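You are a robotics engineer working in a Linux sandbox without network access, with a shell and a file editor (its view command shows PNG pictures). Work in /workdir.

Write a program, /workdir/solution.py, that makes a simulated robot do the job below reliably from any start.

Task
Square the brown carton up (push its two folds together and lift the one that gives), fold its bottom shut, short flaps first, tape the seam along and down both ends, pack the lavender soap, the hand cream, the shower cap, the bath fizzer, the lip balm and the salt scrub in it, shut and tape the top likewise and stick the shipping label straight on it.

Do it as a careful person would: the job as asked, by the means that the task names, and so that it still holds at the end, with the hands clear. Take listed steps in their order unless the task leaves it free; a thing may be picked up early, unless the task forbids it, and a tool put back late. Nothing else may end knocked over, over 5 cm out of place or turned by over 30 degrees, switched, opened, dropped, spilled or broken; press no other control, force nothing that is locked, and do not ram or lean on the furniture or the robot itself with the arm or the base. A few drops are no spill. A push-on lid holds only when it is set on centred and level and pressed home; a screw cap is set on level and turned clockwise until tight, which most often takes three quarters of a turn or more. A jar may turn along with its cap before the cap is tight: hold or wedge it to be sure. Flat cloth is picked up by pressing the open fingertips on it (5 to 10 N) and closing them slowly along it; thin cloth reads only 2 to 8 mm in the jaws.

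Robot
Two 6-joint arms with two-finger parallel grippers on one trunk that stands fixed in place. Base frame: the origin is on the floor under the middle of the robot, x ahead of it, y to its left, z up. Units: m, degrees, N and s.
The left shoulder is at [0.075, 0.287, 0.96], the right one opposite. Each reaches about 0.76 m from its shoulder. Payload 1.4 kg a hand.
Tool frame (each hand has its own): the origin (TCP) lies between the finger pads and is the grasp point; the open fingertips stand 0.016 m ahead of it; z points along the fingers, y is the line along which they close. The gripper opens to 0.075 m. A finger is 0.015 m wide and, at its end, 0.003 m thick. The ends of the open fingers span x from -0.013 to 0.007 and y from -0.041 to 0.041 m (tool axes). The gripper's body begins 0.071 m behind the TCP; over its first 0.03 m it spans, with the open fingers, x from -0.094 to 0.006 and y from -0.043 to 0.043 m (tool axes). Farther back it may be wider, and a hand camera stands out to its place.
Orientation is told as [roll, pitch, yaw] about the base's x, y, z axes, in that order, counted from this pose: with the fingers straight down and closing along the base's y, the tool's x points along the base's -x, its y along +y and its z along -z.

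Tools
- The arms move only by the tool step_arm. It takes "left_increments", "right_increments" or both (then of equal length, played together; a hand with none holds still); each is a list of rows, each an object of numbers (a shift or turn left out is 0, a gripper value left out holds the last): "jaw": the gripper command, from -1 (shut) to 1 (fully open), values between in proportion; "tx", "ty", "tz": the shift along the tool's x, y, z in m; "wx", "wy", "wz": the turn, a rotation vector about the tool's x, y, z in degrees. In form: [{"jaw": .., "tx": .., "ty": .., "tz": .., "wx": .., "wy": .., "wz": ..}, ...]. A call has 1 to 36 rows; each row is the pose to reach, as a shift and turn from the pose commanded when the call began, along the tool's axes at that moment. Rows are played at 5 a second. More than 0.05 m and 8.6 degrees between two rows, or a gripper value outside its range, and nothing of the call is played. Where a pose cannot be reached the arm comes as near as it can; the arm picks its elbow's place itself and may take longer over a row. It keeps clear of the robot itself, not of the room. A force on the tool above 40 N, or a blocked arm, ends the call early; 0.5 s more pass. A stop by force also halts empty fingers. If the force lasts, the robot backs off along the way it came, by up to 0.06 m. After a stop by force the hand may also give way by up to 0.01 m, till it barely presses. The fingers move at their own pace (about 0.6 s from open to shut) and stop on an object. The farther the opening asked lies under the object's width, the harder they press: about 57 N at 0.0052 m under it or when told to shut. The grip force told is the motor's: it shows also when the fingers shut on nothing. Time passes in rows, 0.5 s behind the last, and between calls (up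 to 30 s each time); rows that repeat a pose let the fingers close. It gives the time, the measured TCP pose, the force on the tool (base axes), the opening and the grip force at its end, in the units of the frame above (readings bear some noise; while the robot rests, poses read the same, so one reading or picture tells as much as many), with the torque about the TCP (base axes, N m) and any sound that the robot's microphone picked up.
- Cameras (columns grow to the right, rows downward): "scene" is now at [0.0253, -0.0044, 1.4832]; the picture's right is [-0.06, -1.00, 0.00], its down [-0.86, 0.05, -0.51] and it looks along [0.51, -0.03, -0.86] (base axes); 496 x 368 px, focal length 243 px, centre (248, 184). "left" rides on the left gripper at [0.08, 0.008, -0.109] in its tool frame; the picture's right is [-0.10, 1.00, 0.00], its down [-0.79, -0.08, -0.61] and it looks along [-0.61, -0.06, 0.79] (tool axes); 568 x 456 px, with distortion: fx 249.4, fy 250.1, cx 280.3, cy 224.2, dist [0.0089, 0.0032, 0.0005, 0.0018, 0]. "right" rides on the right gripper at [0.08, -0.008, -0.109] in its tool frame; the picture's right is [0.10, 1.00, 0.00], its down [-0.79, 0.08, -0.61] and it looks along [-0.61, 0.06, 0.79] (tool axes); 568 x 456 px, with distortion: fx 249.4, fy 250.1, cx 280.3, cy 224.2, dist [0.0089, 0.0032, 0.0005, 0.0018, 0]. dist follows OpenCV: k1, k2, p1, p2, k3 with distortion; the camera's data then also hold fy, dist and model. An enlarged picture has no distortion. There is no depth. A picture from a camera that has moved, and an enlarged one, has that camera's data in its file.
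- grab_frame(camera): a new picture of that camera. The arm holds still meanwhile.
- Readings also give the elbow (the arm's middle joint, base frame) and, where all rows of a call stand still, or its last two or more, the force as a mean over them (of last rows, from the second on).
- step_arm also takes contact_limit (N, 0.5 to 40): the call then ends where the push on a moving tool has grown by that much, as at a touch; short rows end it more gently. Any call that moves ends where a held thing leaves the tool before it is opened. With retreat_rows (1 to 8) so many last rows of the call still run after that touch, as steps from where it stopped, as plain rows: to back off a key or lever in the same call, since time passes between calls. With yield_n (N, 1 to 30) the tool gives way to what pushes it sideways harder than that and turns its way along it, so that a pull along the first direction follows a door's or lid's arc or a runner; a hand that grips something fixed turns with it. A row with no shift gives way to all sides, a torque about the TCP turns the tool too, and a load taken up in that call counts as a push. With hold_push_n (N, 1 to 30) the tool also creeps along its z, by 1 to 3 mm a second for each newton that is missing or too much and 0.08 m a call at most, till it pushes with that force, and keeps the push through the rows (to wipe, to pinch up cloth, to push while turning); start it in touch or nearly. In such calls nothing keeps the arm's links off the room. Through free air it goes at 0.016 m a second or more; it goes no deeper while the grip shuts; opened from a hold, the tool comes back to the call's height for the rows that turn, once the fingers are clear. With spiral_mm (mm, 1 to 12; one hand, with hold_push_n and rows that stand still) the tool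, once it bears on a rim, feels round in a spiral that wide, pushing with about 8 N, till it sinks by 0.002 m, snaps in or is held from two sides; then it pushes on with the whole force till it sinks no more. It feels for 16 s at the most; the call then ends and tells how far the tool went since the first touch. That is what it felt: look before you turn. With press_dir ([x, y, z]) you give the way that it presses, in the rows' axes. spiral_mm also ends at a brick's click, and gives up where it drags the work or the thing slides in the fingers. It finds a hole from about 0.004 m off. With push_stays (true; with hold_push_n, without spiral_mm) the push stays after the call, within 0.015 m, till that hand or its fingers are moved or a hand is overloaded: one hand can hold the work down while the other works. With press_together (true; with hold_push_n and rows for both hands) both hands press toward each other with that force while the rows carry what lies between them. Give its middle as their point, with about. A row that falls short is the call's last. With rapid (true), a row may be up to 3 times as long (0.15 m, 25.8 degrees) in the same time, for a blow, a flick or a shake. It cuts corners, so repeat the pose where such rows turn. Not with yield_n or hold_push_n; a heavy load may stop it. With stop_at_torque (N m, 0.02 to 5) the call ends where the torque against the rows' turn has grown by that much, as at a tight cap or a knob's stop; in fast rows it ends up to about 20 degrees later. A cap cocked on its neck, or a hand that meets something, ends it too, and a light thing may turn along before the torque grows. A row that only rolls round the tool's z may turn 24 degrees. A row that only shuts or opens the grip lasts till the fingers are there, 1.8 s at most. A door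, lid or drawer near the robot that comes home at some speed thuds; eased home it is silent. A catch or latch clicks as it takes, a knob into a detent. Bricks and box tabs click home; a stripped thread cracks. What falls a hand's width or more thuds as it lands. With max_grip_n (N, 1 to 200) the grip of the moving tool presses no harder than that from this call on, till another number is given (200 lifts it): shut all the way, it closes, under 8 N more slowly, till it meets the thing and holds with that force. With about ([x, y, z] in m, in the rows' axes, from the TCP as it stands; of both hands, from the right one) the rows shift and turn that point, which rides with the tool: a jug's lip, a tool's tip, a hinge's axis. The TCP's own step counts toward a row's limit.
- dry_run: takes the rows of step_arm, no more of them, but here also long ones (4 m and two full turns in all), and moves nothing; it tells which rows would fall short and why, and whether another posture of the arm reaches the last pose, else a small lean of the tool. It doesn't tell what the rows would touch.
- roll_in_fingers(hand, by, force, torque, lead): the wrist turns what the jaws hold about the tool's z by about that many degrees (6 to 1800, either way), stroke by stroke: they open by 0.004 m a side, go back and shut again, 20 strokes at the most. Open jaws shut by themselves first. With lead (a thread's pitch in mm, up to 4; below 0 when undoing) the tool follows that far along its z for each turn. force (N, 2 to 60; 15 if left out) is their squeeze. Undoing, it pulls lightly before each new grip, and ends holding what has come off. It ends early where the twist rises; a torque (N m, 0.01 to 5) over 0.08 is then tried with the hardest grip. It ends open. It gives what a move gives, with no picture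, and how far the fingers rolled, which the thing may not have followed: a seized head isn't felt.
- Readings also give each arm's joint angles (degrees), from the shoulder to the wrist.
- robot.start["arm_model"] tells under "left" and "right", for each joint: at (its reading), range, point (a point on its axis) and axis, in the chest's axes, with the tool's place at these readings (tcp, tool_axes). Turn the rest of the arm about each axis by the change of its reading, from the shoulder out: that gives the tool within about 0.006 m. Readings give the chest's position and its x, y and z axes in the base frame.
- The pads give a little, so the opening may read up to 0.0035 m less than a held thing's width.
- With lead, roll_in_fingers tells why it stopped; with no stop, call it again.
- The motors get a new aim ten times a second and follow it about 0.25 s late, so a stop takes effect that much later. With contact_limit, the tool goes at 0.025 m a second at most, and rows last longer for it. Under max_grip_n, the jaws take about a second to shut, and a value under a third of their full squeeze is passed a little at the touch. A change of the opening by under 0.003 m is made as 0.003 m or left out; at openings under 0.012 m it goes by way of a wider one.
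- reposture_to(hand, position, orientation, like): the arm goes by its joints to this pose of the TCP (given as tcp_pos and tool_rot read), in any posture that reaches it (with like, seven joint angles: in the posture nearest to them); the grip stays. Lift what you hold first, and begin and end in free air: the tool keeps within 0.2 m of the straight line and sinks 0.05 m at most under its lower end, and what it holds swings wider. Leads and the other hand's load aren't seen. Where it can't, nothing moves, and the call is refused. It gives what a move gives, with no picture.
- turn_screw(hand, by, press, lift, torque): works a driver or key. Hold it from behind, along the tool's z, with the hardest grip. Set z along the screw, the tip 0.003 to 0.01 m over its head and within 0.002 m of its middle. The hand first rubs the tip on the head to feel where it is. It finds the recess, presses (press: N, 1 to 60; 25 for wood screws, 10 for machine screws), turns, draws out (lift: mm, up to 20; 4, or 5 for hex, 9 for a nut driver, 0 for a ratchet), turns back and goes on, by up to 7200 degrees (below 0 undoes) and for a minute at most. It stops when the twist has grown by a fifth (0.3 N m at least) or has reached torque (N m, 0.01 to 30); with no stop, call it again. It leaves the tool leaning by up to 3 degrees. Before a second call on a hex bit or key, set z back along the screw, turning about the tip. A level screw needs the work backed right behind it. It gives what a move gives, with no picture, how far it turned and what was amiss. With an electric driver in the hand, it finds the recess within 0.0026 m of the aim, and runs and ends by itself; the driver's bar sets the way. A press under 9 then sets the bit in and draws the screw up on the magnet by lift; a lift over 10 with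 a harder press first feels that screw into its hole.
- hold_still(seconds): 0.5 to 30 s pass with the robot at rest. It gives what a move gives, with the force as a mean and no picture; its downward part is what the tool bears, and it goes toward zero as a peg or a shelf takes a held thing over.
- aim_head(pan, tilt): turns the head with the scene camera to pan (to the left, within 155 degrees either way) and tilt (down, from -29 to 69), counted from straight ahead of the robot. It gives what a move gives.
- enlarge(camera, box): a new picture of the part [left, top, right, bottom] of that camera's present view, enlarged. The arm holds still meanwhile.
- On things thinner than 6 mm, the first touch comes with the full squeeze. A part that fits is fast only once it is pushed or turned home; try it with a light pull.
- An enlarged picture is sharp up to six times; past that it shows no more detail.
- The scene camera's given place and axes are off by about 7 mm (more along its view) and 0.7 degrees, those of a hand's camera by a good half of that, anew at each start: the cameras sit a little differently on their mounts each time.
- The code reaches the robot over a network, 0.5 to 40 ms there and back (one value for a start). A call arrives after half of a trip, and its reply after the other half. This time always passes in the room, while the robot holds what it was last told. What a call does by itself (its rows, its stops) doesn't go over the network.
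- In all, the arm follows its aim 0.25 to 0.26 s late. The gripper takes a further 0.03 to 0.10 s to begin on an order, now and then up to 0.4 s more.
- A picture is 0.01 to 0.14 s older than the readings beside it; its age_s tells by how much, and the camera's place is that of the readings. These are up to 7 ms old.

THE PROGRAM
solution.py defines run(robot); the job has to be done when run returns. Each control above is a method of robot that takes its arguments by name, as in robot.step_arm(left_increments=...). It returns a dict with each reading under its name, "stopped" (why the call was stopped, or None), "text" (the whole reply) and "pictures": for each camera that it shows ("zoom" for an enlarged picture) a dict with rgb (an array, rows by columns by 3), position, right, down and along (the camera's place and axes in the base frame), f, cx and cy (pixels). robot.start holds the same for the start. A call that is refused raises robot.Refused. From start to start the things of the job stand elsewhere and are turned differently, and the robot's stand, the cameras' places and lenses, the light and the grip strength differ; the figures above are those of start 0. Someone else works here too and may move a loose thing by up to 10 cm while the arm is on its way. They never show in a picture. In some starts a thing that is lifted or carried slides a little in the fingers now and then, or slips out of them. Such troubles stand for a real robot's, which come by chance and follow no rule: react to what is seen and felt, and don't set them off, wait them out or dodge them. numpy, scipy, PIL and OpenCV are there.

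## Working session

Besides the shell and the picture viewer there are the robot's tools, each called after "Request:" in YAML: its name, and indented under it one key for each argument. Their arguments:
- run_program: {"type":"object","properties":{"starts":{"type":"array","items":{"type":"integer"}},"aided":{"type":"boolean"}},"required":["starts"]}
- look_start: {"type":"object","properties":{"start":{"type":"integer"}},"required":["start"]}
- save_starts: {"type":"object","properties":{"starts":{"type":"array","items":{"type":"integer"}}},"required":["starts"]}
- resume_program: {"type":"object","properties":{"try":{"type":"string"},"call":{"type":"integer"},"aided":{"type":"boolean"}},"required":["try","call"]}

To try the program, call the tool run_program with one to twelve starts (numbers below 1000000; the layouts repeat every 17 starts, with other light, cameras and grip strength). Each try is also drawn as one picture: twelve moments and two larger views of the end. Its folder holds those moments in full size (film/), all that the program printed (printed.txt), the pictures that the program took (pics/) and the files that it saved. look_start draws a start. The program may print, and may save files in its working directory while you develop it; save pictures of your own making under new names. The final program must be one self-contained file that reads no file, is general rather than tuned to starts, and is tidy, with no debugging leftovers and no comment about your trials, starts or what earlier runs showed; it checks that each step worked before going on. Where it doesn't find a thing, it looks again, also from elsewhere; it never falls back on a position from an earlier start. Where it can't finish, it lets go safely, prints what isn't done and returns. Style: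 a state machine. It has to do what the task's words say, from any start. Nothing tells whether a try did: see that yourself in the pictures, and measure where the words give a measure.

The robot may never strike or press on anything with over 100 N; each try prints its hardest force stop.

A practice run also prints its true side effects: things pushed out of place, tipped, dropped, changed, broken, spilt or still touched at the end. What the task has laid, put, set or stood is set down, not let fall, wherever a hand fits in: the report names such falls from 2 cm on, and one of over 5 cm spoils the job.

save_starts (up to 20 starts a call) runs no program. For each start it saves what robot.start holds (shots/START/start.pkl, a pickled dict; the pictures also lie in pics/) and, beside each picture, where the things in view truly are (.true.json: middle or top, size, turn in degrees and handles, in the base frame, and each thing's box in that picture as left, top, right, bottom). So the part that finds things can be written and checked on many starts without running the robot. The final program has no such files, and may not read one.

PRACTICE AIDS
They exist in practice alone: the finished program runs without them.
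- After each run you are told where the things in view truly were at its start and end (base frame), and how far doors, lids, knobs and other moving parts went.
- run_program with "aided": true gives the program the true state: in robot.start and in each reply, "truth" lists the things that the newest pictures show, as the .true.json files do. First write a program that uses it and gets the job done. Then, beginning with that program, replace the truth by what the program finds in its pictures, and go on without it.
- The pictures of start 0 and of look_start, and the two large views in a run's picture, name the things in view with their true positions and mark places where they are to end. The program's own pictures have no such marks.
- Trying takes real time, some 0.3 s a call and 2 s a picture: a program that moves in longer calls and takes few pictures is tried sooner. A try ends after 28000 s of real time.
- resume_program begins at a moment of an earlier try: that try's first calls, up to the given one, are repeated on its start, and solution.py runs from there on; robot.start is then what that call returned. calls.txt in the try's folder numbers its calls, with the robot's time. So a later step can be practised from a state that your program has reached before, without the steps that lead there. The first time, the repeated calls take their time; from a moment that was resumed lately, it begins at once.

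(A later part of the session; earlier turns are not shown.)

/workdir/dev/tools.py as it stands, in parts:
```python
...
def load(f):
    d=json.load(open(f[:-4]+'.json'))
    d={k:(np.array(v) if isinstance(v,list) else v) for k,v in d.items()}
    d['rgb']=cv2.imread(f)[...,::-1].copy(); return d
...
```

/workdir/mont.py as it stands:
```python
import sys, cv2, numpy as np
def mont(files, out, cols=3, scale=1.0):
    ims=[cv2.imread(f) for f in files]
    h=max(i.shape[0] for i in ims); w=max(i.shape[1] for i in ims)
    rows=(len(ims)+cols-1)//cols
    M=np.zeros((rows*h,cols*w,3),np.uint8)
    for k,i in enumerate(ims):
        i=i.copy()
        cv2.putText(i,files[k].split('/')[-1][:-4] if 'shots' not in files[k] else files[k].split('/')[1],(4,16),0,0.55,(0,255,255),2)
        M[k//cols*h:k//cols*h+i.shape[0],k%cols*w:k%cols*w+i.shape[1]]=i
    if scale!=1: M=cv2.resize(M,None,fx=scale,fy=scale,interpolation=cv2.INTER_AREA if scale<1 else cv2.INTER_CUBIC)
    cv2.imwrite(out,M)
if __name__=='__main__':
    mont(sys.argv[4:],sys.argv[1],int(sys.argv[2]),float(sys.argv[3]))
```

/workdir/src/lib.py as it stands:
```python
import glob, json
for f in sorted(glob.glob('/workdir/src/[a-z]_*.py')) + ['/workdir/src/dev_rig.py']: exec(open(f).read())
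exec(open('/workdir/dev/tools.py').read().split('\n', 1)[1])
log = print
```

View /workdir/pics/m.png

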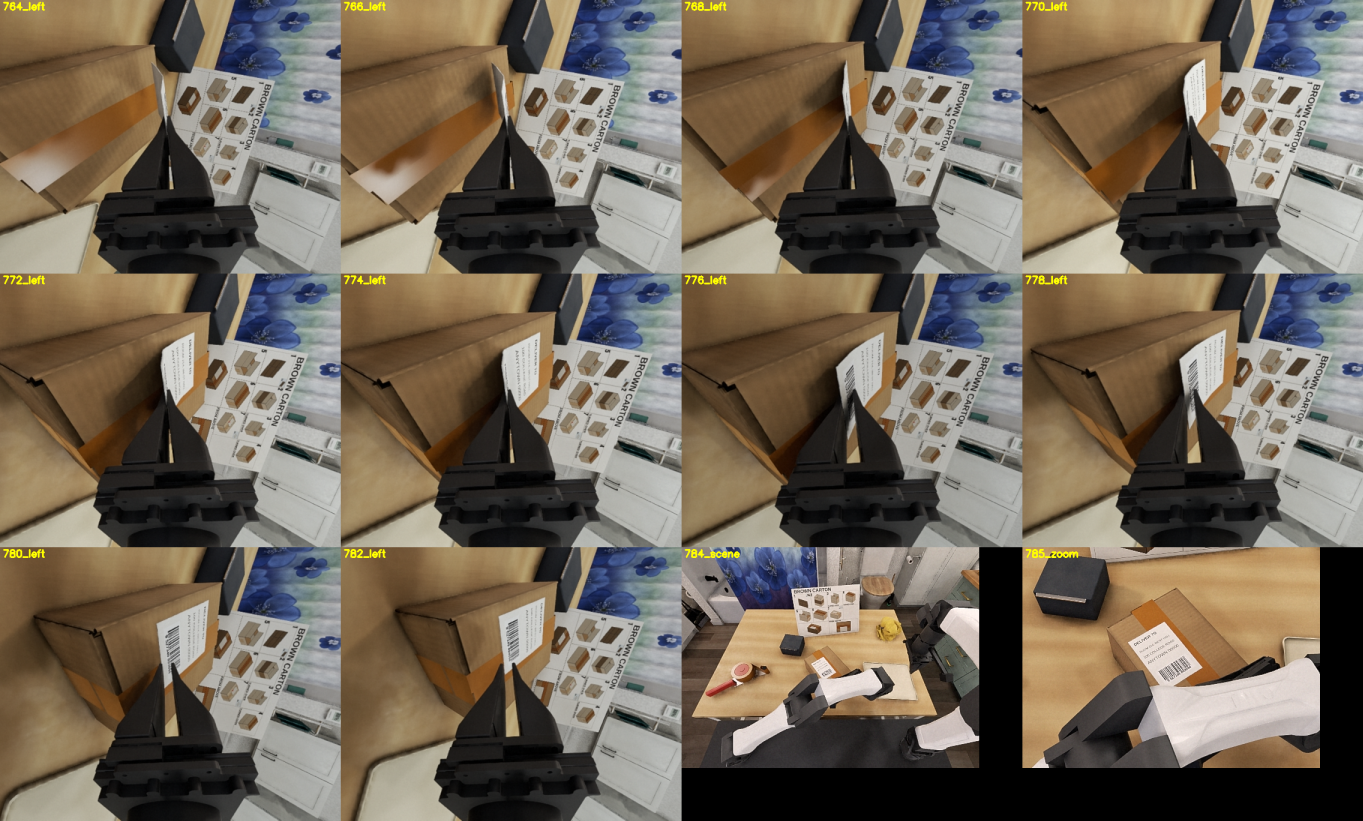

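```bash
cd /workdir; for d in runs/009_* runs/035_* runs/036_*; do echo $d $(stat -c '%w %y' $d | cut -c12-19,48-55) $(ls -l --time-style=full-iso $d | awk '{print $9"@"substr($7,1,8)}' | tr '\n' ' '); done; cat dev/e20.py; head -5 runs/036_start0/calls.txt; nproc; free -g
```

```text
runs/009_start0 16:55:4516:56:06 @ calls.txt@00:00:00 film@16:56:06 film.png@00:00:00 log.txt@16:55:58 pics@16:56:00 printed.txt@16:55:45 rec.pkl@16:55:59 solution.py@16:55:45 things.pkl@16:55:53 tool_10.pkl@16:56:00 tool_8.pkl@16:55:58 truth.pkl@16:56:00
runs/009_start1 16:55:4416:55:58 @ calls.txt@00:00:00 film@16:55:58 film.png@00:00:00 pics@16:55:51 printed.txt@16:55:44 rec.pkl@16:55:49 solution.py@16:55:44 things.pkl@16:55:51 truth.pkl@16:55:51
runs/009_start10 16:56:1216:56:25 @ calls.txt@00:00:00 film@16:56:25 film.png@00:00:00 pics@16:56:19 printed.txt@16:56:13 rec.pkl@16:56:17 solution.py@16:56:12 things.pkl@16:56:19 truth.pkl@16:56:19
runs/009_start11 16:56:1316:56:27 @ calls.txt@00:00:00 film@16:56:27 film.png@00:00:00 pics@16:56:20 printed.txt@16:56:13 rec.pkl@16:56:17 solution.py@16:56:13 things.pkl@16:56:20 truth.pkl@16:56:20
runs/009_start12 16:56:1216:56:25 @ calls.txt@00:00:00 film@16:56:25 film.png@00:00:00 pics@16:56:19 printed.txt@16:56:12 rec.pkl@16:56:16 solution.py@16:56:12 things.pkl@16:56:19 truth.pkl@16:56:19
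runs/009_start2 16:55:1316:55:26 @ calls.txt@00:00:00 film@16:55:26 film.png@00:00:00 pics@16:55:20 printed.txt@16:55:13 rec.pkl@16:55:17 solution.py@16:55:13 things.pkl@16:55:20 truth.pkl@16:55:20
runs/009_start4 16:55:1316:55:28 @ calls.txt@00:00:00 film@16:55:28 film.png@00:00:00 pics@16:55:21 printed.txt@16:55:13 rec.pkl@16:55:18 solution.py@16:55:13 things.pkl@16:55:21 truth.pkl@16:55:21
runs/009_start5 16:55:4416:55:59 @ calls.txt@00:00:00 film@16:55:59 film.png@00:00:00 pics@16:55:52 printed.txt@16:55:45 rec.pkl@16:55:49 solution.py@16:55:44 things.pkl@16:55:52 truth.pkl@16:55:52
runs/009_start6 16:55:1316:55:28 @ calls.txt@00:00:00 film@16:55:28 film.png@00:00:00 pics@16:55:21 printed.txt@16:55:14 rec.pkl@16:55:18 solution.py@16:55:13 things.pkl@16:55:21 truth.pkl@16:55:21
runs/009_start7 16:55:1416:55:27 @ calls.txt@00:00:00 film@16:55:27 film.png@00:00:00 pics@16:55:21 printed.txt@16:55:14 rec.pkl@16:55:18 solution.py@16:55:14 things.pkl@16:55:21 truth.pkl@16:55:21
runs/009_start8 16:56:1016:56:25 @ calls.txt@00:00:00 film@16:56:25 film.png@00:00:00 pics@16:56:18 printed.txt@16:56:11 rec.pkl@16:56:15 solution.py@16:56:10 things.pkl@16:56:18 truth.pkl@16:56:18
runs/009_start9 16:55:4216:55:57 @ calls.txt@00:00:00 film@16:55:57 film.png@00:00:00 pics@16:55:50 printed.txt@16:55:43 rec.pkl@16:55:47 solution.py@16:55:42 things.pkl@16:55:50 truth.pkl@16:55:50
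runs/035_start11 18:19:0218:24:04 @ cal.pkl@18:23:53 calls.txt@00:00:00 film@18:24:04 film.png@00:00:00 log.txt@18:23:50 pics@18:23:50 printed.txt@18:19:02 rec.pkl@18:23:53 solution.py@18:19:02 truth.pkl@18:23:50
runs/035_start28 18:19:0218:24:10 @ cal.pkl@18:23:59 calls.txt@00:00:00 film@18:24:10 film.png@00:00:00 log.txt@18:23:57 pics@18:23:57 printed.txt@18:19:02 rec.pkl@18:23:59 solution.py@18:19:02 truth.pkl@18:23:57
runs/036_start0 18:37:4918:40:52 @ cal.pkl@18:40:44 calls.txt@00:00:00 film@18:40:52 film.png@00:00:00 log.txt@18:40:41 pics@18:40:41 printed.txt@18:37:50 rec.pkl@18:40:44 solution.py@18:37:49 truth.pkl@18:40:41
runs/036_start1003 18:37:4718:40:47 @ cal.pkl@18:40:39 calls.txt@00:00:00 film@18:40:47 film.png@00:00:00 log.txt@18:40:36 pics@18:40:36 printed.txt@18:37:48 rec.pkl@18:40:39 solution.py@18:37:47 truth.pkl@18:40:36
runs/036_start5 18:37:4918:40:51 @ cal.pkl@18:40:44 calls.txt@00:00:00 film@18:40:51 film.png@00:00:00 log.txt@18:40:41 pics@18:40:41 printed.txt@18:37:50 rec.pkl@18:40:44 solution.py@18:37:49 truth.pkl@18:40:41
def run(robot):
    g=Rig(robot); park(g); rng=np.random.default_rng(2); data=[]
    def keep(kind,pic): data.append((kind,{k:v for k,v in pic.items()},g.fresh,{k:v for k,v in g.last.items() if k not in ('pictures','truth','text')}))
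    pic=g.look(); keep('scene',pic)
    for p in ((.4,.45),(.45,.1),(.4,-.3),(.6,.2)): keep('zoom',g.zoom('scene',pic,V(*p,.75),2.5))
    low=[block(np.eye(4),(0.1,-1,0.6),(1.2,1,0.84)),block(np.eye(4),(0.62,-1,0.6),(1.2,1,1.1))]
    for h in HANDS:
        n=0
        while n<22:
            T=pose([rng.uniform(.22,.55),SIDE[h]*rng.uniform(-.1,0.4),rng.uniform(.87,1.12)],POSTURES[rng.integers(len(POSTURES))])
            q,room=ik(h,T)
            if room<8 or clearance(*balls(h,q,hand_balls(0.075)),FIXED+low)[0]<0.03: continue
            K=T@CAM[h]; d=K[:3,:3]@unit(V(0,-0.3,1))
            if d[2]>-0.45: continue
            hit=K[:3,3]+d*(0.74-K[2,3])/d[2]
            if not(0.3<hit[0]<0.7 and -0.4<hit[1]<0.4): continue
            travel(g,h,T,low); n+=1; keep(h,g.look(h))
        travel(g,h,PARK[h],low)
    pickle.dump(data,open('cal.pkl','wb'))
1 1.1 s aim_head
2 5.0 s step_arm
3 5.1 s grab_frame
4 5.1 s enlarge
5 5.2 s enlarge
2
               total        used        free      shared  buff/cache   available
Mem:               3           0           3           0           0           3
Swap:              0           0           0
```

```bash
cd /workdir; cat dev/c3.py dev/c4.py dev/c5.py; cat dev/s1.py dev/s2.py
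```

```text
exec(open('/workdir/dev/lib.py').read())
import sys, scipy.sparse as sp, scipy.sparse.linalg as spl
from scipy.sparse.csgraph import connected_components
def feats(pic,hand):
    g=cv2.cvtColor(pic['rgb'],cv2.COLOR_RGB2GRAY); m=np.full(g.shape,255,np.uint8)
    if hand:
        cv2.fillPoly(m,[np.array([[70,330],[200,175],[235,180],[235,310],[335,310],[335,180],[365,175],[500,320],[450,456],[130,456]])],0)
    k,d=cv2.SIFT_create(contrastThreshold=0.02,enable_precise_upscale=True).detectAndCompute(g,m)
    uv=np.array([p.pt for p in k])+0.5
    K=np.array([[pic['f'],0,pic['cx']],[0,pic.get('fy',pic['f']),pic['cy']],[0,0,1]])
    xy=cv2.undistortPoints(uv[:,None],K,np.array(pic.get('dist',np.zeros(5))))[:,0]
    d=np.sqrt(d/d.sum(1,keepdims=True))
    return xy,d.astype(np.float32)
def tracks(pics,F):
    off=np.r_[0,np.cumsum([len(f[0]) for f in F])]; E=[]
    P=[cam_pose(p) for p in pics]
    for i in range(len(pics)):
        for j in range(i):
            S=F[i][1]@F[j][1].T; b=S.argmax(1); a=np.arange(len(b)); s1=S[a,b]; mut=S.argmax(0)[b]==a
            S[a,b]=0; s2=S.max(1); ok=mut&((1-s1)<0.6*(1-s2)); a,b=a[ok],b[ok]
            if len(a)<12: continue
            u=np.c_[F[i][0][a],np.ones(len(a))]; v=np.c_[F[j][0][b],np.ones(len(a))]
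            ru=u@P[i][:3,:3].T; rv=v@P[j][:3,:3].T; t=unit(P[j][:3,3]-P[i][:3,3]+1e-6)
            n=np.cross(t,ru); n/=np.linalg.norm(n,axis=1,keepdims=True)
            ok=np.abs((n*rv).sum(1))/np.linalg.norm(rv,axis=1)<0.15; a,b=a[ok],b[ok]
            if len(a)<12: continue
            _,m=cv2.findEssentialMat(F[i][0][a],F[j][0][b],np.eye(3),cv2.RANSAC,0.999,0.004)
            if m is None or m.sum()<12: continue
            m=m[:,0]>0; E.append(np.c_[off[i]+a[m],off[j]+b[m]])
    E=np.concatenate(E); n,lab=connected_components(sp.coo_matrix((np.ones(len(E)),E.T),(off[-1],)*2),directed=False)
    cam=np.repeat(np.arange(len(pics)),np.diff(off)); xy=np.concatenate([f[0] for f in F])
    cnt=np.bincount(lab); uniq=np.bincount(np.unique(np.c_[lab,cam],axis=0)[:,0])
    ok=((cnt>=3)&(cnt<=uniq*1.2))[lab]
    return cam[ok],np.unique(lab[ok],return_inverse=True)[1],xy[ok]
def triang(P,cam,pt,xy):
    r=np.einsum('nij,nj->ni',P[cam,:3,:3],np.c_[xy,np.ones(len(xy))]); r/=np.linalg.norm(r,axis=1,keepdims=True)
    A=np.eye(3)-r[:,:,None]*r[:,None]+1e-4*np.eye(3); b=np.einsum('nij,nj->ni',A,P[cam,:3,3])+1e-4*r
    n=pt.max()+1; AA=np.zeros((n,3,3)); bb=np.zeros((n,3)); np.add.at(AA,pt,A); np.add.at(bb,pt,b)
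    return np.linalg.solve(AA,bb[...,None])[...,0]
def skew(v):
    S=np.zeros(v.shape+(3,)); S[...,0,1]=-v[...,2];S[...,0,2]=v[...,1];S[...,1,2]=-v[...,0]; return S-np.swapaxes(S,-1,-2)
def bundle(P0,cam,pt,xy,fs):
    P=P0.copy(); Xp=triang(P,cam,pt,xy); nc=len(P); n=len(Xp)
    for it,c in enumerate([30,20,10,10,6,4,3,2,2,1.5,1,1,1,1,.7,.7,.7,.7,.7,.7,.7,.7]):
        if it in (3,6,9): Xp=triang(P,cam,pt,xy)
        R=P[cam,:3,:3]; d=Xp[pt]-P[cam,:3,3]; q=np.einsum('nji,nj->ni',R,d); z=np.maximum(q[:,2],0.03)
        e=(q[:,:2]/z[:,None]-xy)*fs[cam,None]; en=np.linalg.norm(e,axis=1); w=(q[:,2]>0.03)/np.sqrt(1+(en/c)**2)/0.4
        Dq=np.zeros((len(z),2,3)); Dq[:,0,0]=Dq[:,1,1]=1/z; Dq[:,:,2]=-q[:,:2]/z[:,None]**2; Dq*=(fs[cam]*w)[:,None,None]
        Jp=Dq@R.transpose(0,2,1); Jc=np.concatenate([-Jp,Jp@skew(d)],2); r=(e*w[:,None]).ravel()
        rows=np.arange(2*len(z)).reshape(-1,2,1)
        A=sp.csr_matrix((Jc.ravel(),(np.broadcast_to(rows,Jc.shape).ravel(),np.broadcast_to((6*cam[:,None]+np.arange(6))[:,None],Jc.shape).ravel())),(len(r),6*nc))
        B=sp.csr_matrix((Jp.ravel(),(np.broadcast_to(rows,Jp.shape).ravel(),np.broadcast_to((3*pt[:,None]+np.arange(3))[:,None],Jp.shape).ravel())),(len(r),3*n))
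        H=np.zeros((n,3,3)); np.add.at(H,pt,Jp.transpose(0,2,1)@Jp); dist=np.linalg.norm(Xp-V(.4,0,.9),axis=1)+0.3
        Hi=sp.bsr_matrix((np.linalg.inv(H+np.eye(3)*(30/dist**2)[:,None,None]),np.arange(n),np.arange(n+1)))
        W=A.T@B; pr=np.tile(np.r_[[1/0.01**2]*3,[1/0.05**2]*3],nc)
        dv=np.c_[P[:,:3,3]-P0[:,:3,3],Rot.from_matrix(P[:,:3,:3]@P0[:,:3,:3].transpose(0,2,1)).as_rotvec()].ravel()
        S=(A.T@A-W@Hi@W.T).toarray(); gb=B.T@r
        dc=-np.linalg.solve(S+np.diag(pr),A.T@r-W@(Hi@gb)+pr*dv); dp=-(Hi@(gb+W.T@dc))
        dc=dc.reshape(-1,6); P[:,:3,3]+=dc[:,:3]; P[:,:3,:3]=Rot.from_rotvec(dc[:,3:]).as_matrix()@P[:,:3,:3]; Xp+=dp.reshape(-1,3)
    print('median px',np.median(en),'inl',(en<1).mean(),np.bincount(cam[en<1]))
    return P,Xp,S
if __name__=='__main__':
  for s in map(int,sys.argv[1:]):
    D=pickle.load(open(glob.glob(f'/workdir/runs/*_start{s}/cal.pkl')[-1],'rb')); pics=[d[1] for d in D]; t=time.time()
    F=[feats(d[1],d[0] in HANDS) for d in D]; cam,pt,xy=tracks(pics,F); print(len(cam),pt.max(),time.time()-t)
    P0=np.array([cam_pose(p) for p in pics]); P0[:,:3,:3]=Rot.from_matrix(P0[:,:3,:3]).as_matrix()
    P,Xp,S=bundle(P0,cam,pt,xy,np.array([min(p['f'],300) for p in pics])); print(time.time()-t)
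    pickle.dump((P0,P,Xp,S,cam,pt,xy),open(f'/workdir/dev/ba{s}.pkl','wb'))
exec(open('/workdir/dev/lib.py').read())
from scipy.optimize import least_squares
def gtorque(h,q):
    def U(q):
        T,p=fk(h,q,True)
        return 9.81*(1.0*(p[0][2]+p[1][2])/2+0.9*(p[1][2]+p[2][2])/2+0.4*p[2][2]+0.4*p[3][2]+0.75*at(T,[-0.04,0,-0.09])[2]+0.05*at(T,[0.085,0,-0.12])[2])
    return np.array([-(U(q+0.01*e)-U(q))/np.radians(0.01) for e in np.eye(6)])
def small(v): return pose(v[:3]/1000,Rot.from_rotvec(v[3:],degrees=True).as_matrix())
G=[]
for a,s in enumerate((0,5,1003)):
    D=pickle.load(open(glob.glob(f'/workdir/runs/*_start{s}/cal.pkl')[-1],'rb')); P0,P,Xp,S,cam,pt,xy=pickle.load(open(f'/workdir/dev/ba{s}.pkl','rb'))
    good=np.bincount(cam)>35; I=[i for i,d in enumerate(D) if d[0] in HANDS and good[i]]
    H=[D[i][0] for i in I]; T=[pose(D[i][3][h+'_tcp_pos'],rpy(*D[i][3][h+'_tool_rot'])) for i,h in zip(I,H)]
    K=[inv(t)@P0[i] for t,i in zip(T,I)]; Q=[ik(h,t)[0] for h,t in zip(H,T)]; tau=[gtorque(h,q) for h,q in zip(H,Q)]
    def true(x,n):
        U=small(x[:6])@P[I[n]]; U[:3,3]=V(.4,0,.8)+(U[:3,3]-V(.4,0,.8))*(1+x[6]/1000); y=x[7:].reshape(2,-1)[HANDS.index(H[n])]
        return U@inv(K[n]@small(y[:6])),y
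    def res(x):
        out=[]
        for n in range(len(I)):
            U,y=true(x,n); M=fk(H[n],Q[n]+y[6:12]+y[12:18]*tau[n]+y[18:24]*np.tanh(tau[n]/0.03))
            out+=[*((U[:3,3]-M[:3,3])*1000/1.5),*Rot.from_matrix(U[:3,:3]@M[:3,:3].T).as_rotvec(degrees=True)/0.4]
        y=x[7:].reshape(2,-1)
        return np.r_[out,(y/np.r_[[3]*3,[.4]*3,[2]*6,[.3]*3,[3]*3,[.1]*3,[1]*3]).ravel()]
    r=least_squares(res,np.zeros(7+48),loss='soft_l1'); x=r.x; print(s,'gauge',x[:7]); e=r.fun[:6*len(I)].reshape(-1,6); print('resid sd mm/deg',e.std(0)*np.r_[[1.5]*3,[.4]*3])
    U=small(x[:6])@P[0]; U[:3,3]=V(.4,0,.8)+(U[:3,3]-V(.4,0,.8))*(1+x[6]/1000); print('head',(U[:3,3]-P0[0,:3,3])*1000,Rot.from_matrix(U[:3,:3]@P0[0,:3,:3].T).as_rotvec(degrees=True))
    for b,h in enumerate(HANDS):
        print(x[7:].reshape(2,4,6)[b].round(2))
        rows=np.array([np.r_[ik(h,true(x,n)[0])[0]-Q[n],tau[n],(true(x,n)[0][:3,3]-T[n][:3,3])*1000,gap(true(x,n)[0],T[n])[1],Q[n]] for n in range(len(I)) if H[n]==h])
        print(h,'tcp err mean',rows[:,12:16].mean(0),'sd',rows[:,12:16].std(0))
        G.append([[(rows[:,6+j] if j else rows[:,16],rows[:,j])] for j in range(6)])
plots(G)
exec(open('/workdir/dev/c4.py').read().split('G=[]')[0])
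sets=[]
for s in (11,28,0,5,1003):
    D=pickle.load(open(glob.glob(f'/workdir/runs/*_start{s}/cal.pkl')[-1],'rb')); P0,P,Xp,S,cam,pt,xy=pickle.load(open(f'/workdir/dev/ba{s}.pkl','rb'))
    good=np.bincount(cam)>50; I=[i for i,d in enumerate(D) if d[0] in HANDS and good[i]]
    H=[D[i][0] for i in I]; T=[pose(D[i][3][h+'_tcp_pos'],rpy(*D[i][3][h+'_tool_rot'])) for i,h in zip(I,H)]
    K=[inv(t)@P0[i] for t,i in zip(T,I)]; Q=[ik(h,t)[0] for h,t in zip(H,T)]; tau=[gtorque(h,q) for h,q in zip(H,Q)]
    print(s,[np.mean([k[:3,3] for k,h in zip(K,H) if h==hh],0) for hh in HANDS], np.mean([q-np.delete(D[i][3][h+'_joint angles'],2) for q,i,h in zip(Q,I,H)],0))
    sets.append((P[I],H,K,Q,tau))
def one(x,c,st):
    P,H,K,Q,tau=st; out=[]
    for n in range(len(H)):
        U=small(x[:6])@P[n]; U[:3,3]=V(.4,0,.8)+(U[:3,3]-V(.4,0,.8))*(1+x[6]/1000); y=x[7:].reshape(2,-1)[HANDS.index(H[n])]
        U=U@inv(K[n]@small(y[:6])); M=fk(H[n],Q[n]+y[6:12]+c[:6]*tau[n]+c[6:]*np.tanh(tau[n]/0.03))
        out+=[*((U[:3,3]-M[:3,3])*1000/1),*Rot.from_matrix(U[:3,:3]@M[:3,:3].T).as_rotvec(degrees=True)/0.15]
    return np.r_[out,(x[7:].reshape(2,-1)/np.r_[[3]*3,[.4]*3,[3]*6]).ravel()]
x=np.zeros((5,31)); c=np.zeros(12)
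for it in range(6):
    Js=[]; rs=[]
    for k,st in enumerate(sets):
        r=one(x[k],c,st); J=np.zeros((len(r),5*31+12)); w=1/np.sqrt(1+(r/2)**2) if it>1 else np.ones(len(r))
        for j in range(31): J[:,31*k+j]=(one(x[k]+1e-3*np.eye(31)[j],c,st)-r)/1e-3
        for j in range(12): J[:,155+j]=(one(x[k],c+1e-3*np.eye(12)[j],st)-r)/1e-3
        Js.append(J*w[:,None]); rs.append(r*w)
    J=np.vstack(Js); pr=np.r_[np.zeros(155),np.ones(6),np.ones(6)*10]; d=-np.linalg.solve(J.T@J+np.diag(pr),J.T@np.concatenate(rs)+pr*np.r_[x.ravel(),c]); x+=d[:155].reshape(5,31); c+=d[155:]
print('flex',c[:6],'lash',c[6:])
for k in range(5): print(x[k,7:].reshape(2,12).round(2), rs[k][:-24].reshape(-1,6).std(0).round(2))

def tip(p, R, side=0.0):
    """Tool pose whose fingertip (or the one at tool y = side) is at p."""
    return pose(np.asarray(p, float) - R @ V(0, side, 0.016), R)
def tip_of(T, side=0.0): return at(T, [0, side, 0.016])
def carton_frame(g):
    t = g.truth['brown carton']; c = t['centre']
    return pose([c[0], c[1], TABLE], turn(Z, t['yaw'] + 90))
def touch(g, h, d, dist, limit=4):
    r = g.go(**{h: shifted(g.cmd[h], np.asarray(d) * dist)}, v=0.02, contact_limit=limit)
    return bool(r['stopped'])
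def park(g):
    g.call('aim_head', pan=0, tilt=55)
    g.swing(PARK['left'], PARK['right'])
def drag(g, C, D):
    spots = {'left': V(0, 0.08, 0.008), 'right': V(0, -0.13, 0.012)}
    def hands(F, up): return [tip(at(F, spots[h]) + Z * up, F[:3, :3] @ turn(X, -30 * SIDE[h]) @ turn(Y, -10) @ R0) for h in HANDS]
    g.swing(*hands(C, 0.12), jaws={h: -1 for h in HANDS})
    g.go(*hands(C, 0.012))
    drop = {}
    for h, T in zip(HANDS, hands(C, 0)):
        touch(g, h, -Z, 0.025, 3); drop[h] = g.tcp(h)[:3, 3] - T[:3, 3]
    g.show('pressed')
    pull = [unit(b[:3, 3] - a[:3, 3] + 1e-9) for a, b in zip(hands(C, 0), hands(D, 0))]
    way = [[loaded(h, shifted(T, drop[h]), 3 * d - 6 * Z) for h, T, d in zip(HANDS, hands(blend(C, D, s), 0), pull)] for s in np.linspace(0, 1, 5)]
    both(g, way, v=0.06, w=15, rest=1); g.show('dragged')
    g.go(*[shifted(T, drop[h]) for h, T in zip(HANDS, hands(D, 0.004))], v=0.03)
    g.go(*hands(D, 0.08))
def lean(C, deg): return axes(turn(C[:3, 0], deg) @ -Z, x=-C[:3, 0])
def corner(th):
    t = np.radians(th)
    return V(0, -0.11 - 0.15 * np.cos(t), 0.0035 + 0.15 * np.sin(t))
def square(g, C, shift, F0=30):
    ex, ey = C[:3, 0], C[:3, 1]
    def L(y, z): return tip(at(C, [0, y, z]), lean(C, -35))
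    def Rt(y, z, deg=5): return tip(at(C, [0, y, z]), lean(C, deg))
    def where(h): return at(inv(C), tip_of(g.tcp(h)))
    g.go(L(0.128, 0.07), Rt(-0.28, 0.07), jaws={'left': -1, 'right': -1})
    g.go(L(0.128, 0.012), Rt(-0.28, 0.012), v=0.1)
    z0 = {}
    for h in HANDS:
        touch(g, h, -Z, 0.025); z0[h] = where(h)[2]
    log('table', z0)
    zl, zr = z0['left'] + 0.0015, z0['right'] + 0.004
    cl, cr = zl, zr
    g.go(L(0.125, cl + 0.006), Rt(-0.277, cr + 0.006), v=0.05)
    for k in range(3):
        g.go(L(0.125 - 0.004 * k, cl), Rt(-0.277 + 0.004 * k, cr), v=0.05)
        cl += 0.7 * (zl - where('left')[2]); cr += 0.7 * (zr - where('right')[2])
    g.go(L(0.108, cl), Rt(-0.26, cr), v=0.03, rest=1); log('in', where('left'), where('right'), g.force('left'), g.force('right'))
    def stage(th, F, part=0, up=0, back=0):
        y = shift * part; t = np.radians(th)
        under = np.interp(th, [10, 50, 105, 135], [0.005, 0.012, 0.012, 0.026])
        p = corner(th) + turn(X, min(-12, 90 - th)) @ V(0, -np.interp(th, [0, 60], [0.002, 0.006]), -under)
        A = tip(at(C, [0, 0.11 + y + up * 0.4 + back, cl + up]), lean(C, -35 - 25 * part)); B = Rt(p[1] + y, p[2] + cr - 0.004)
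        return loaded('left', A, -ey * F - Z * F * 0.05), loaded('right', B, ey * F - Z * np.interp(th, [5, 90, 135], [0, 3, 4]))
    for seq in (((2, F0),), ((5, F0), (9, F0 * 0.9), (15, 20)), ((25, 14), (40, 10), (55, 7), (70, 6, 0, 0.002), (85, 5, 0, 0.012)), ((92, 5, 0.5, 0.015), (100, 4, 1, 0.015)), ((110, 4, 1, 0.015, 0.003), (118, 3, 1, 0.015, 0.006)), ((126, 2, 1, 0.015, 0.015), (136, 1, 1, 0.015, 0.03))):
        both(g, [stage(*s) for s in seq], v=0.06, rest=1); log(seq[-1], where('left'), where('right'), g.force('left'), g.force('right'))
        snap(g, at(C, [0, -0.03, 0.06]))
    g.go(None, [stage(t, 0, 1)[1] for t in (122, 110, 97, 85, 70)], v=0.08)
    g.go(shifted(g.cmd['left'], ey * 0.02 + Z * 0.08), shifted(g.cmd['right'], -ey * 0.04)); snap(g, at(C, [0, -0.03, 0.06]))
def fork(C, th, W=0.045, deg=22):
    t, l = np.radians(max(th, 90 - deg)), np.radians(deg)
    dy = W * np.cos(l) - 0.0035 / np.sin(t) + (W * np.sin(l) - 0.0035) / np.tan(t)
    return tip(at(C, corner(th) + V(0, dy, 0.0035)), lean(C, deg), W / 2)
def overbend(g, C, th0):
    ey = C[:3, 1]; A = tip(at(C, [0, 0.115, 0.008]), lean(C, -40))
    F = fork(C, th0)
    g.go(shifted(A, ey * 0.02 + Z * 0.02), shifted(F, Z * 0.03 - ey * 0.015), jaws={'right': 0.045 / 0.0375 - 1})
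    g.go([shifted(A, ey * 0.01), A], [shifted(F, Z * 0.003 - ey * 0.012), F], v=0.06); snap(g, at(C, [0, -0.03, 0.06]))
    def stage(th, H, N): return loaded('right', fork(C, th), ey * H - Z * N)
    g.go(None, [stage(t, 4, np.interp(t, [70, 100], [1, 7])) for t in np.linspace(th0 + 8, 104, 5)], v=0.08, rest=1); g.show('104'); snap(g, at(C, [0, -0.03, 0.06]))
    g.go([shifted(A, ey * 0.05 + Z * 0.03), shifted(A, ey * 0.12 + Z * 0.13)], v=0.12)
    g.go(None, [stage(t, 0, 7) for t in (112, 120, 128, 135)], v=0.06, rest=1); g.show('135'); snap(g, at(C, [0, -0.03, 0.06]))
    g.go(None, [stage(t, 0, n) for t, n in ((125, 3), (112, 3), (100, 2), (90, 0), (80, -6), (72, -12))], v=0.06); g.show('80')
    g.go(None, shifted(g.cmd['right'], Z * 0.04 - ey * 0.06)); snap(g, at(C, [0, -0.03, 0.06]))
def true_base(g):
    M = true_middle(g); th = np.radians(180 - g.truth['brown carton back wall']['now'])
    p = at(M, [0, 0.075 * np.cos(th), 0]); p[2] = TABLE
    return pose(p, M[:3, :3]), np.degrees(th)
def true_frame(g):
    i = g.truth['brown carton inside']; C = pose([*i['top'][:2], TABLE], turn(Z, i['yaw'] + 90))
    return shifted(C, C[:3, 0] * 0.0445)
def true_middle(g):
    seen = {t['name'][13:]: t for t in g.fresh if t['name'].startswith('brown carton')}
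    w = seen['back wall']; ex = -np.array(w['axis']); ex *= np.sign(ex[0]); th = np.radians(180 - w['now'])
    R = axes(Z, x=ex)
    return pose(np.array(w['centre']) + R @ V(0, 0.075 * np.cos(th), -0.075 * np.sin(th) - 0.00175), R)
def clasp(M, phase, off=0.0, force=0.0, slope=33):
    """Both tools with their open fingertips on the end walls of a carton whose middle is the frame M."""
    out = []
    for h in HANDS:
        s = SIDE[h]
        R = M[:3, :3] @ turn(Y, phase) @ axes([0, -s * np.cos(np.radians(slope)), -np.sin(np.radians(slope))], x=Z)
        T = tip(at(M, [0, s * (0.1155 + off), 0]), R)
        out.append(loaded(h, T, -s * force * M[:3, 1]) if force else T)
    return out
def both(g, way, **kw): return g.go([w[0] for w in way], [w[1] for w in way], **kw)
def quarter(g, A, B, sense=1, F=8):
    p0, p1 = (-55, 35)[::sense]
    g.swing(*clasp(shifted(A, Z * 0.08), p0, 0.05), jaws={h: 0.6 for h in HANDS})
    both(g, [clasp(A, p0, 0.035), clasp(A, p0, 0.012)], v=0.1)
    off = -0.004
    for k in range(5):
        both(g, [clasp(A, p0, off, F)], v=0.03, rest=2)
        got = (g.force('left') - g.force('right')) @ A[:3, 1] / 2; log('off', off, got, np.linalg.norm(tip_of(g.tcp('left')) - tip_of(g.tcp('right'))))
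        if got > F - 1.5: break
        off -= np.clip((F - got) * 0.0005, 0.002, 0.005)
    g.show('clasp'); snap(g, A[:3, 3])
    way = []
    for s in np.linspace(0, 1, 10):
        M = blend(A, B, s); M[2, 3] = TABLE + 0.17
        way.append(clasp(M, p0 + (p1 - p0) * s, off, F))
    both(g, way, v=0.1, w=30, rest=1); g.show('turned'); snap(g, B[:3, 3])
    both(g, [clasp(B, p1, off, F)], v=0.04, rest=1); g.show('down'); snap(g, B[:3, 3])
    both(g, [clasp(B, p1, off), clasp(B, p1, 0.04)], v=0.05); snap(g, B[:3, 3])

def tube(M): return [block(M, (-0.128, -0.13, -0.08), (0.128, 0.13, 0.08))]
def stand_up(g, M, th, S):
    """M: middle of the lying tube; S: frame on the table under the standing carton, x along the seam."""
    t = np.radians(th); h = 'right'
    W = M @ pose([0, -0.075 * np.cos(t), 0.075 * np.sin(t) + 0.00175])
    def G(depth, slope=0, up=0): return pose([-0.1255, -0.02, up], turn(Y, slope)) @ tip([depth, 0, 0], turn(Z, 10) @ axes(X, x=-Y))
    travel(g, 'left', PARK['left'], tube(M))
    travel(g, h, W @ G(-0.03, 42, 0.008), tube(M), jaw=0.5)
    check(h, [W @ G(0.022, 42, 0.008)], width=0.056)
    g.go(None, W @ G(0.022, 42, 0.008), v=0.08, rest=1); g.show('in', [h]); snap(g, M[:3, 3])
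    for w, up in ((0.04, 0.014), (0.025, 0.025), (0, 0.045)):
        g.go(None, W @ G(0.022, 42, up), v=0.03, jaws={h: w / 0.0375 - 1}, rest=2); g.show('grip', [h]); snap(g, M[:3, 3])
    E = S @ pose([0, -0.075 * np.sin(t) - 0.00175, 0.1255], np.column_stack([-Z, X, -Y]))
    A = W @ G(0.022, 42) @ inv(G(0.022)); way = []
    for s in np.linspace(0, 1, 7):
        U = blend(A, E, s)
        low = at(U, [[x, y, z] for x in (-0.126, 0.126) for y in (-0.11, 0.14) for z in (0, -0.155)])[:, 2].min()
        way.append(shifted(U, Z * (TABLE + 0.03 - low)) @ G(0.022))
    check(h, way)
    g.go(None, way[:3], v=0.1, w=35); snap(g, M[:3, 3])
    g.go(None, way[3:], v=0.12, w=35); snap(g, S[:3, 3] + Z * 0.12)
    g.go(None, E @ G(0.022), v=0.04, rest=1); g.show('down', [h]); snap(g, S[:3, 3] + Z * 0.12)
    g.grip(h, 0.03)
    g.go(None, E @ G(-0.02), v=0.08)
    travel(g, h, PARK[h], [block(S, (-0.13, -0.085, 0), (0.13, 0.085, 0.252))]); snap(g, S[:3, 3] + Z * 0.12)
```

```bash
cd /workdir; for r in 067 068 069; do ls -l --time-style=full-iso runs/${r}_start11 runs/${r}_start11/pics/*.png | awk '{print $9"@"substr($7,1,8)}' | sed 's/.*pics\///' | tr '\n' ' '; echo; echo; done; tail -66 runs/067_start11/calls.txt | tr '\n' ';'
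```

```text
669_zoom.png@00:00:00 670_scene.png@00:00:00 671_zoom.png@00:00:00 733_zoom.png@00:00:00 734_zoom.png@00:00:00 735_left.png@00:00:00 @ @ @ calls.txt@00:00:00 film@21:46:26 film.png@00:00:00 log.txt@21:45:49 mark_ready.pkl@21:42:49 mark_taped.pkl@21:45:49 pics@21:45:49 printed.txt@21:41:15 solution.py@21:41:15 states.pkl@21:45:49 truth.pkl@21:45:49 

734_zoom.png@00:00:00 738_left.png@00:00:00 743_left.png@00:00:00 745_left.png@00:00:00 747_scene.png@00:00:00 748_zoom.png@00:00:00 750_zoom.png@00:00:00 752_zoom.png@00:00:00 754_zoom.png@00:00:00 755_left.png@00:00:00 @ @ @ calls.txt@00:00:00 film@21:53:43 film.png@00:00:00 log.txt@21:52:55 mark_at.pkl@21:52:33 mark_peeled.pkl@21:52:55 pics@21:52:55 printed.txt@21:47:44 solution.py@21:47:44 states.pkl@21:52:54 truth.pkl@21:52:55 

757_left.png@00:00:00 764_left.png@00:00:00 766_left.png@00:00:00 768_left.png@00:00:00 770_left.png@00:00:00 772_left.png@00:00:00 774_left.png@00:00:00 776_left.png@00:00:00 778_left.png@00:00:00 780_left.png@00:00:00 782_left.png@00:00:00 784_scene.png@00:00:00 785_zoom.png@00:00:00 @ @ @ calls.txt@00:00:00 film@21:56:41 film.png@00:00:00 log.txt@21:56:04 mark_free.pkl@21:56:02 mark_laid.pkl@21:55:47 pics@21:56:04 printed.txt@21:54:36 solution.py@21:54:36 states.pkl@21:56:03 truth.pkl@21:56:04 

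599 780.7 s step_arm;600 780.8 s enlarge;601 780.8 s grab_frame;602 780.8 s enlarge;603 789.1 s step_arm;604 790.1 s step_arm;605 791.2 s step_arm;606 792.3 s step_arm;607 793.1 s step_arm;608 793.8 s step_arm;609 794.5 s step_arm;610 795.3 s step_arm;611 797.0 s step_arm;612 798.3 s step_arm;613 808.5 s step_arm;614 811.0 s step_arm;615 812.0 s step_arm;616 812.7 s step_arm;617 813.4 s step_arm;618 814.6 s step_arm;619 815.3 s step_arm;620 816.0 s step_arm;621 816.8 s step_arm;622 817.5 s step_arm;623 819.0 s step_arm;624 820.0 s step_arm;625 820.7 s step_arm;626 821.6 s step_arm;627 822.6 s step_arm;628 823.3 s step_arm;629 825.1 s step_arm;630 826.4 s step_arm;631 827.3 s step_arm;632 829.1 s step_arm;633 829.8 s step_arm;634 831.1 s step_arm;635 832.7 s step_arm;636 834.2 s step_arm;637 835.8 s step_arm;638 837.4 s step_arm;639 838.7 s step_arm;640 839.4 s step_arm;641 841.2 s step_arm;642 842.0 s step_arm;643 842.7 s step_arm;644 843.5 s step_arm;645 844.2 s step_arm;646 845.1 s step_arm;647 846.1 s step_arm;648 846.8 s step_arm;649 847.9 s step_arm;650 849.1 s step_arm;651 850.1 s step_arm;652 853.8 s step_arm;653 854.6 s step_arm;654 856.7 s step_arm;655 860.2 s step_arm;656 865.2 s step_arm;657 867.3 s step_arm;658 868.3 s step_arm;659 869.6 s step_arm;660 871.3 s step_arm;661 872.8 s step_arm;662 872.9 s enlarge;663 872.9 s enlarge;664 872.9 s grab_frame;
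```

```bash
cd /workdir; ls runs/009_start1/pics shots | head -40; python3 mont.py pics/m.png 4 0.7 $(for s in 0 1 2 4 5 6 7 8 9 10 11 12; do ls runs/009_start$s/pics/*scene.png | sed -n 2p; done); python3 -c "
import pickle
L=pickle.load(open('dev/layouts.pkl','rb'))
print(type(L))
for k,v in (L.items() if isinstance(L,dict) else enumerate(L)):
    v=v if isinstance(v,dict) else {t['name']:t for t in v}
    print(k,' '.join(f\"{n.split()[-1]}:{[round(x*1000) for x in t['size']]}\" for n,t in v.items() if 'size' in t and 'carton' not in n)[:260])
" | head -8
```

```text
runs/009_start1/pics:
000_left.json
000_left.png
000_right.json
000_right.png
000_scene.json
000_scene.png
003_scene.json
003_scene.png
004_zoom.json
004_zoom.png
005_zoom.json
005_zoom.png
006_zoom.json
006_zoom.png

shots:
0
1
10
11
12
13
14
15
16
2
3
4
5
6
7
8
9
<class 'dict'>
0 soap:[75, 48, 28] cream:[100, 32, 30] cap:[60, 45, 26] fizzer:[42, 42, 36] balm:[40, 40, 20] scrub:[48, 48, 36] tray:[220, 270, 11] label:[76, 114, 0]
1 soap:[75, 48, 28] cream:[100, 32, 30] cap:[60, 45, 26] fizzer:[42, 42, 36] balm:[40, 40, 20] scrub:[48, 48, 36] label:[76, 114, 0] tray:[220, 270, 11]
2 soap:[75, 48, 28] cream:[100, 32, 30] cap:[60, 45, 26] fizzer:[42, 42, 36] balm:[40, 40, 20] scrub:[48, 48, 36] label:[76, 114, 0] gun:[307, 125, 58]
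3 soap:[75, 48, 28] cream:[100, 32, 30] cap:[60, 45, 26] fizzer:[42, 42, 36] balm:[40, 40, 20] scrub:[48, 48, 36] label:[76, 114, 0] tray:[220, 270, 11]
4 soap:[75, 48, 28] cream:[100, 32, 30] cap:[60, 45, 26] fizzer:[42, 42, 36] balm:[40, 40, 20] scrub:[48, 48, 36] label:[76, 114, 0] tray:[220, 270, 11]
5 soap:[75, 48, 28] cream:[100, 32, 30] cap:[60, 45, 26] fizzer:[42, 42, 36] balm:[40, 40, 20] scrub:[48, 48, 36] label:[76, 114, 0]
6 soap:[75, 48, 28] cream:[100, 32, 30] cap:[60, 45, 26] fizzer:[42, 42, 36] balm:[40, 40, 20] scrub:[48, 48, 36] label:[76, 114, 0] tray:[220, 270, 11]
```

View /workdir/pics/m.png

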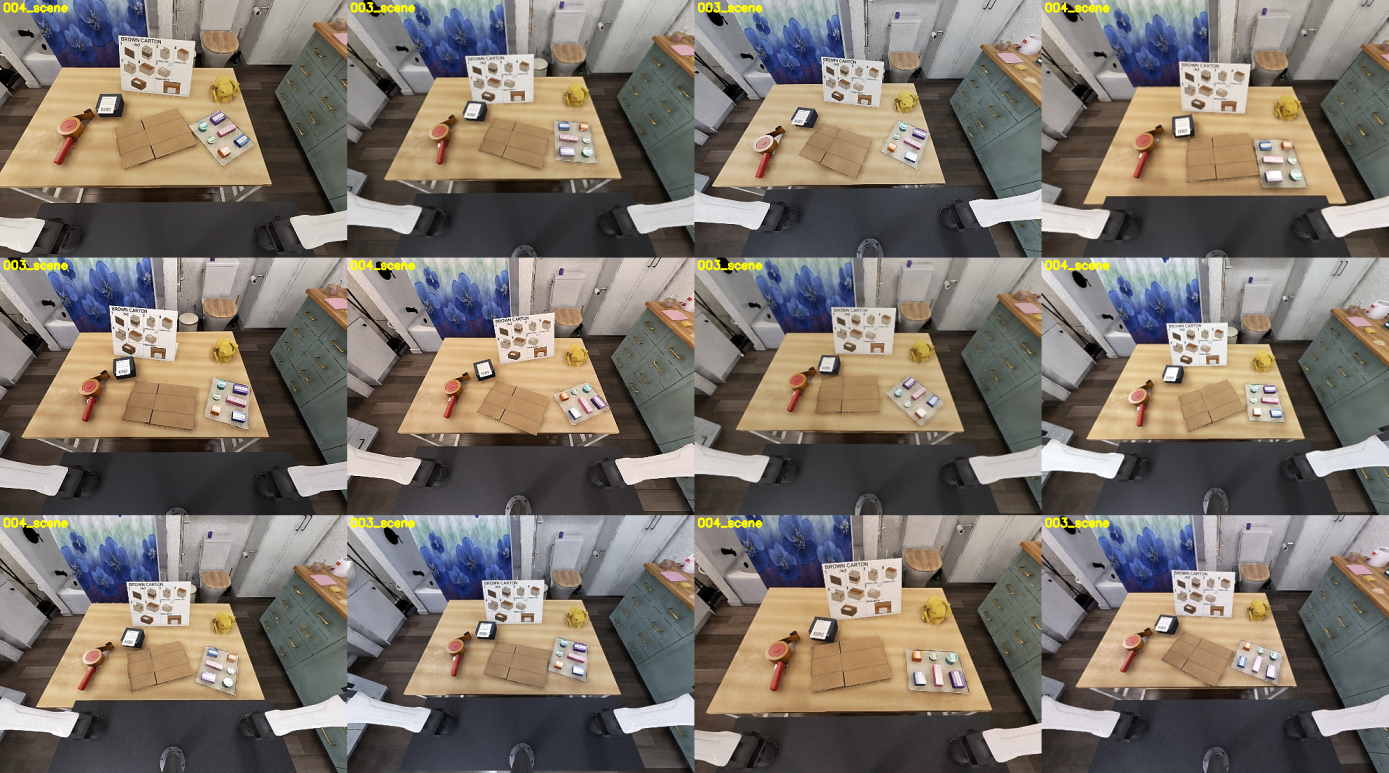

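```bash
cd /workdir; python3 mont.py pics/m.png 3 1 $(for s in 2 6 7; do ls runs/009_start$s/pics/*zoom.png | head -3; done)
```

```text
(no output)
```

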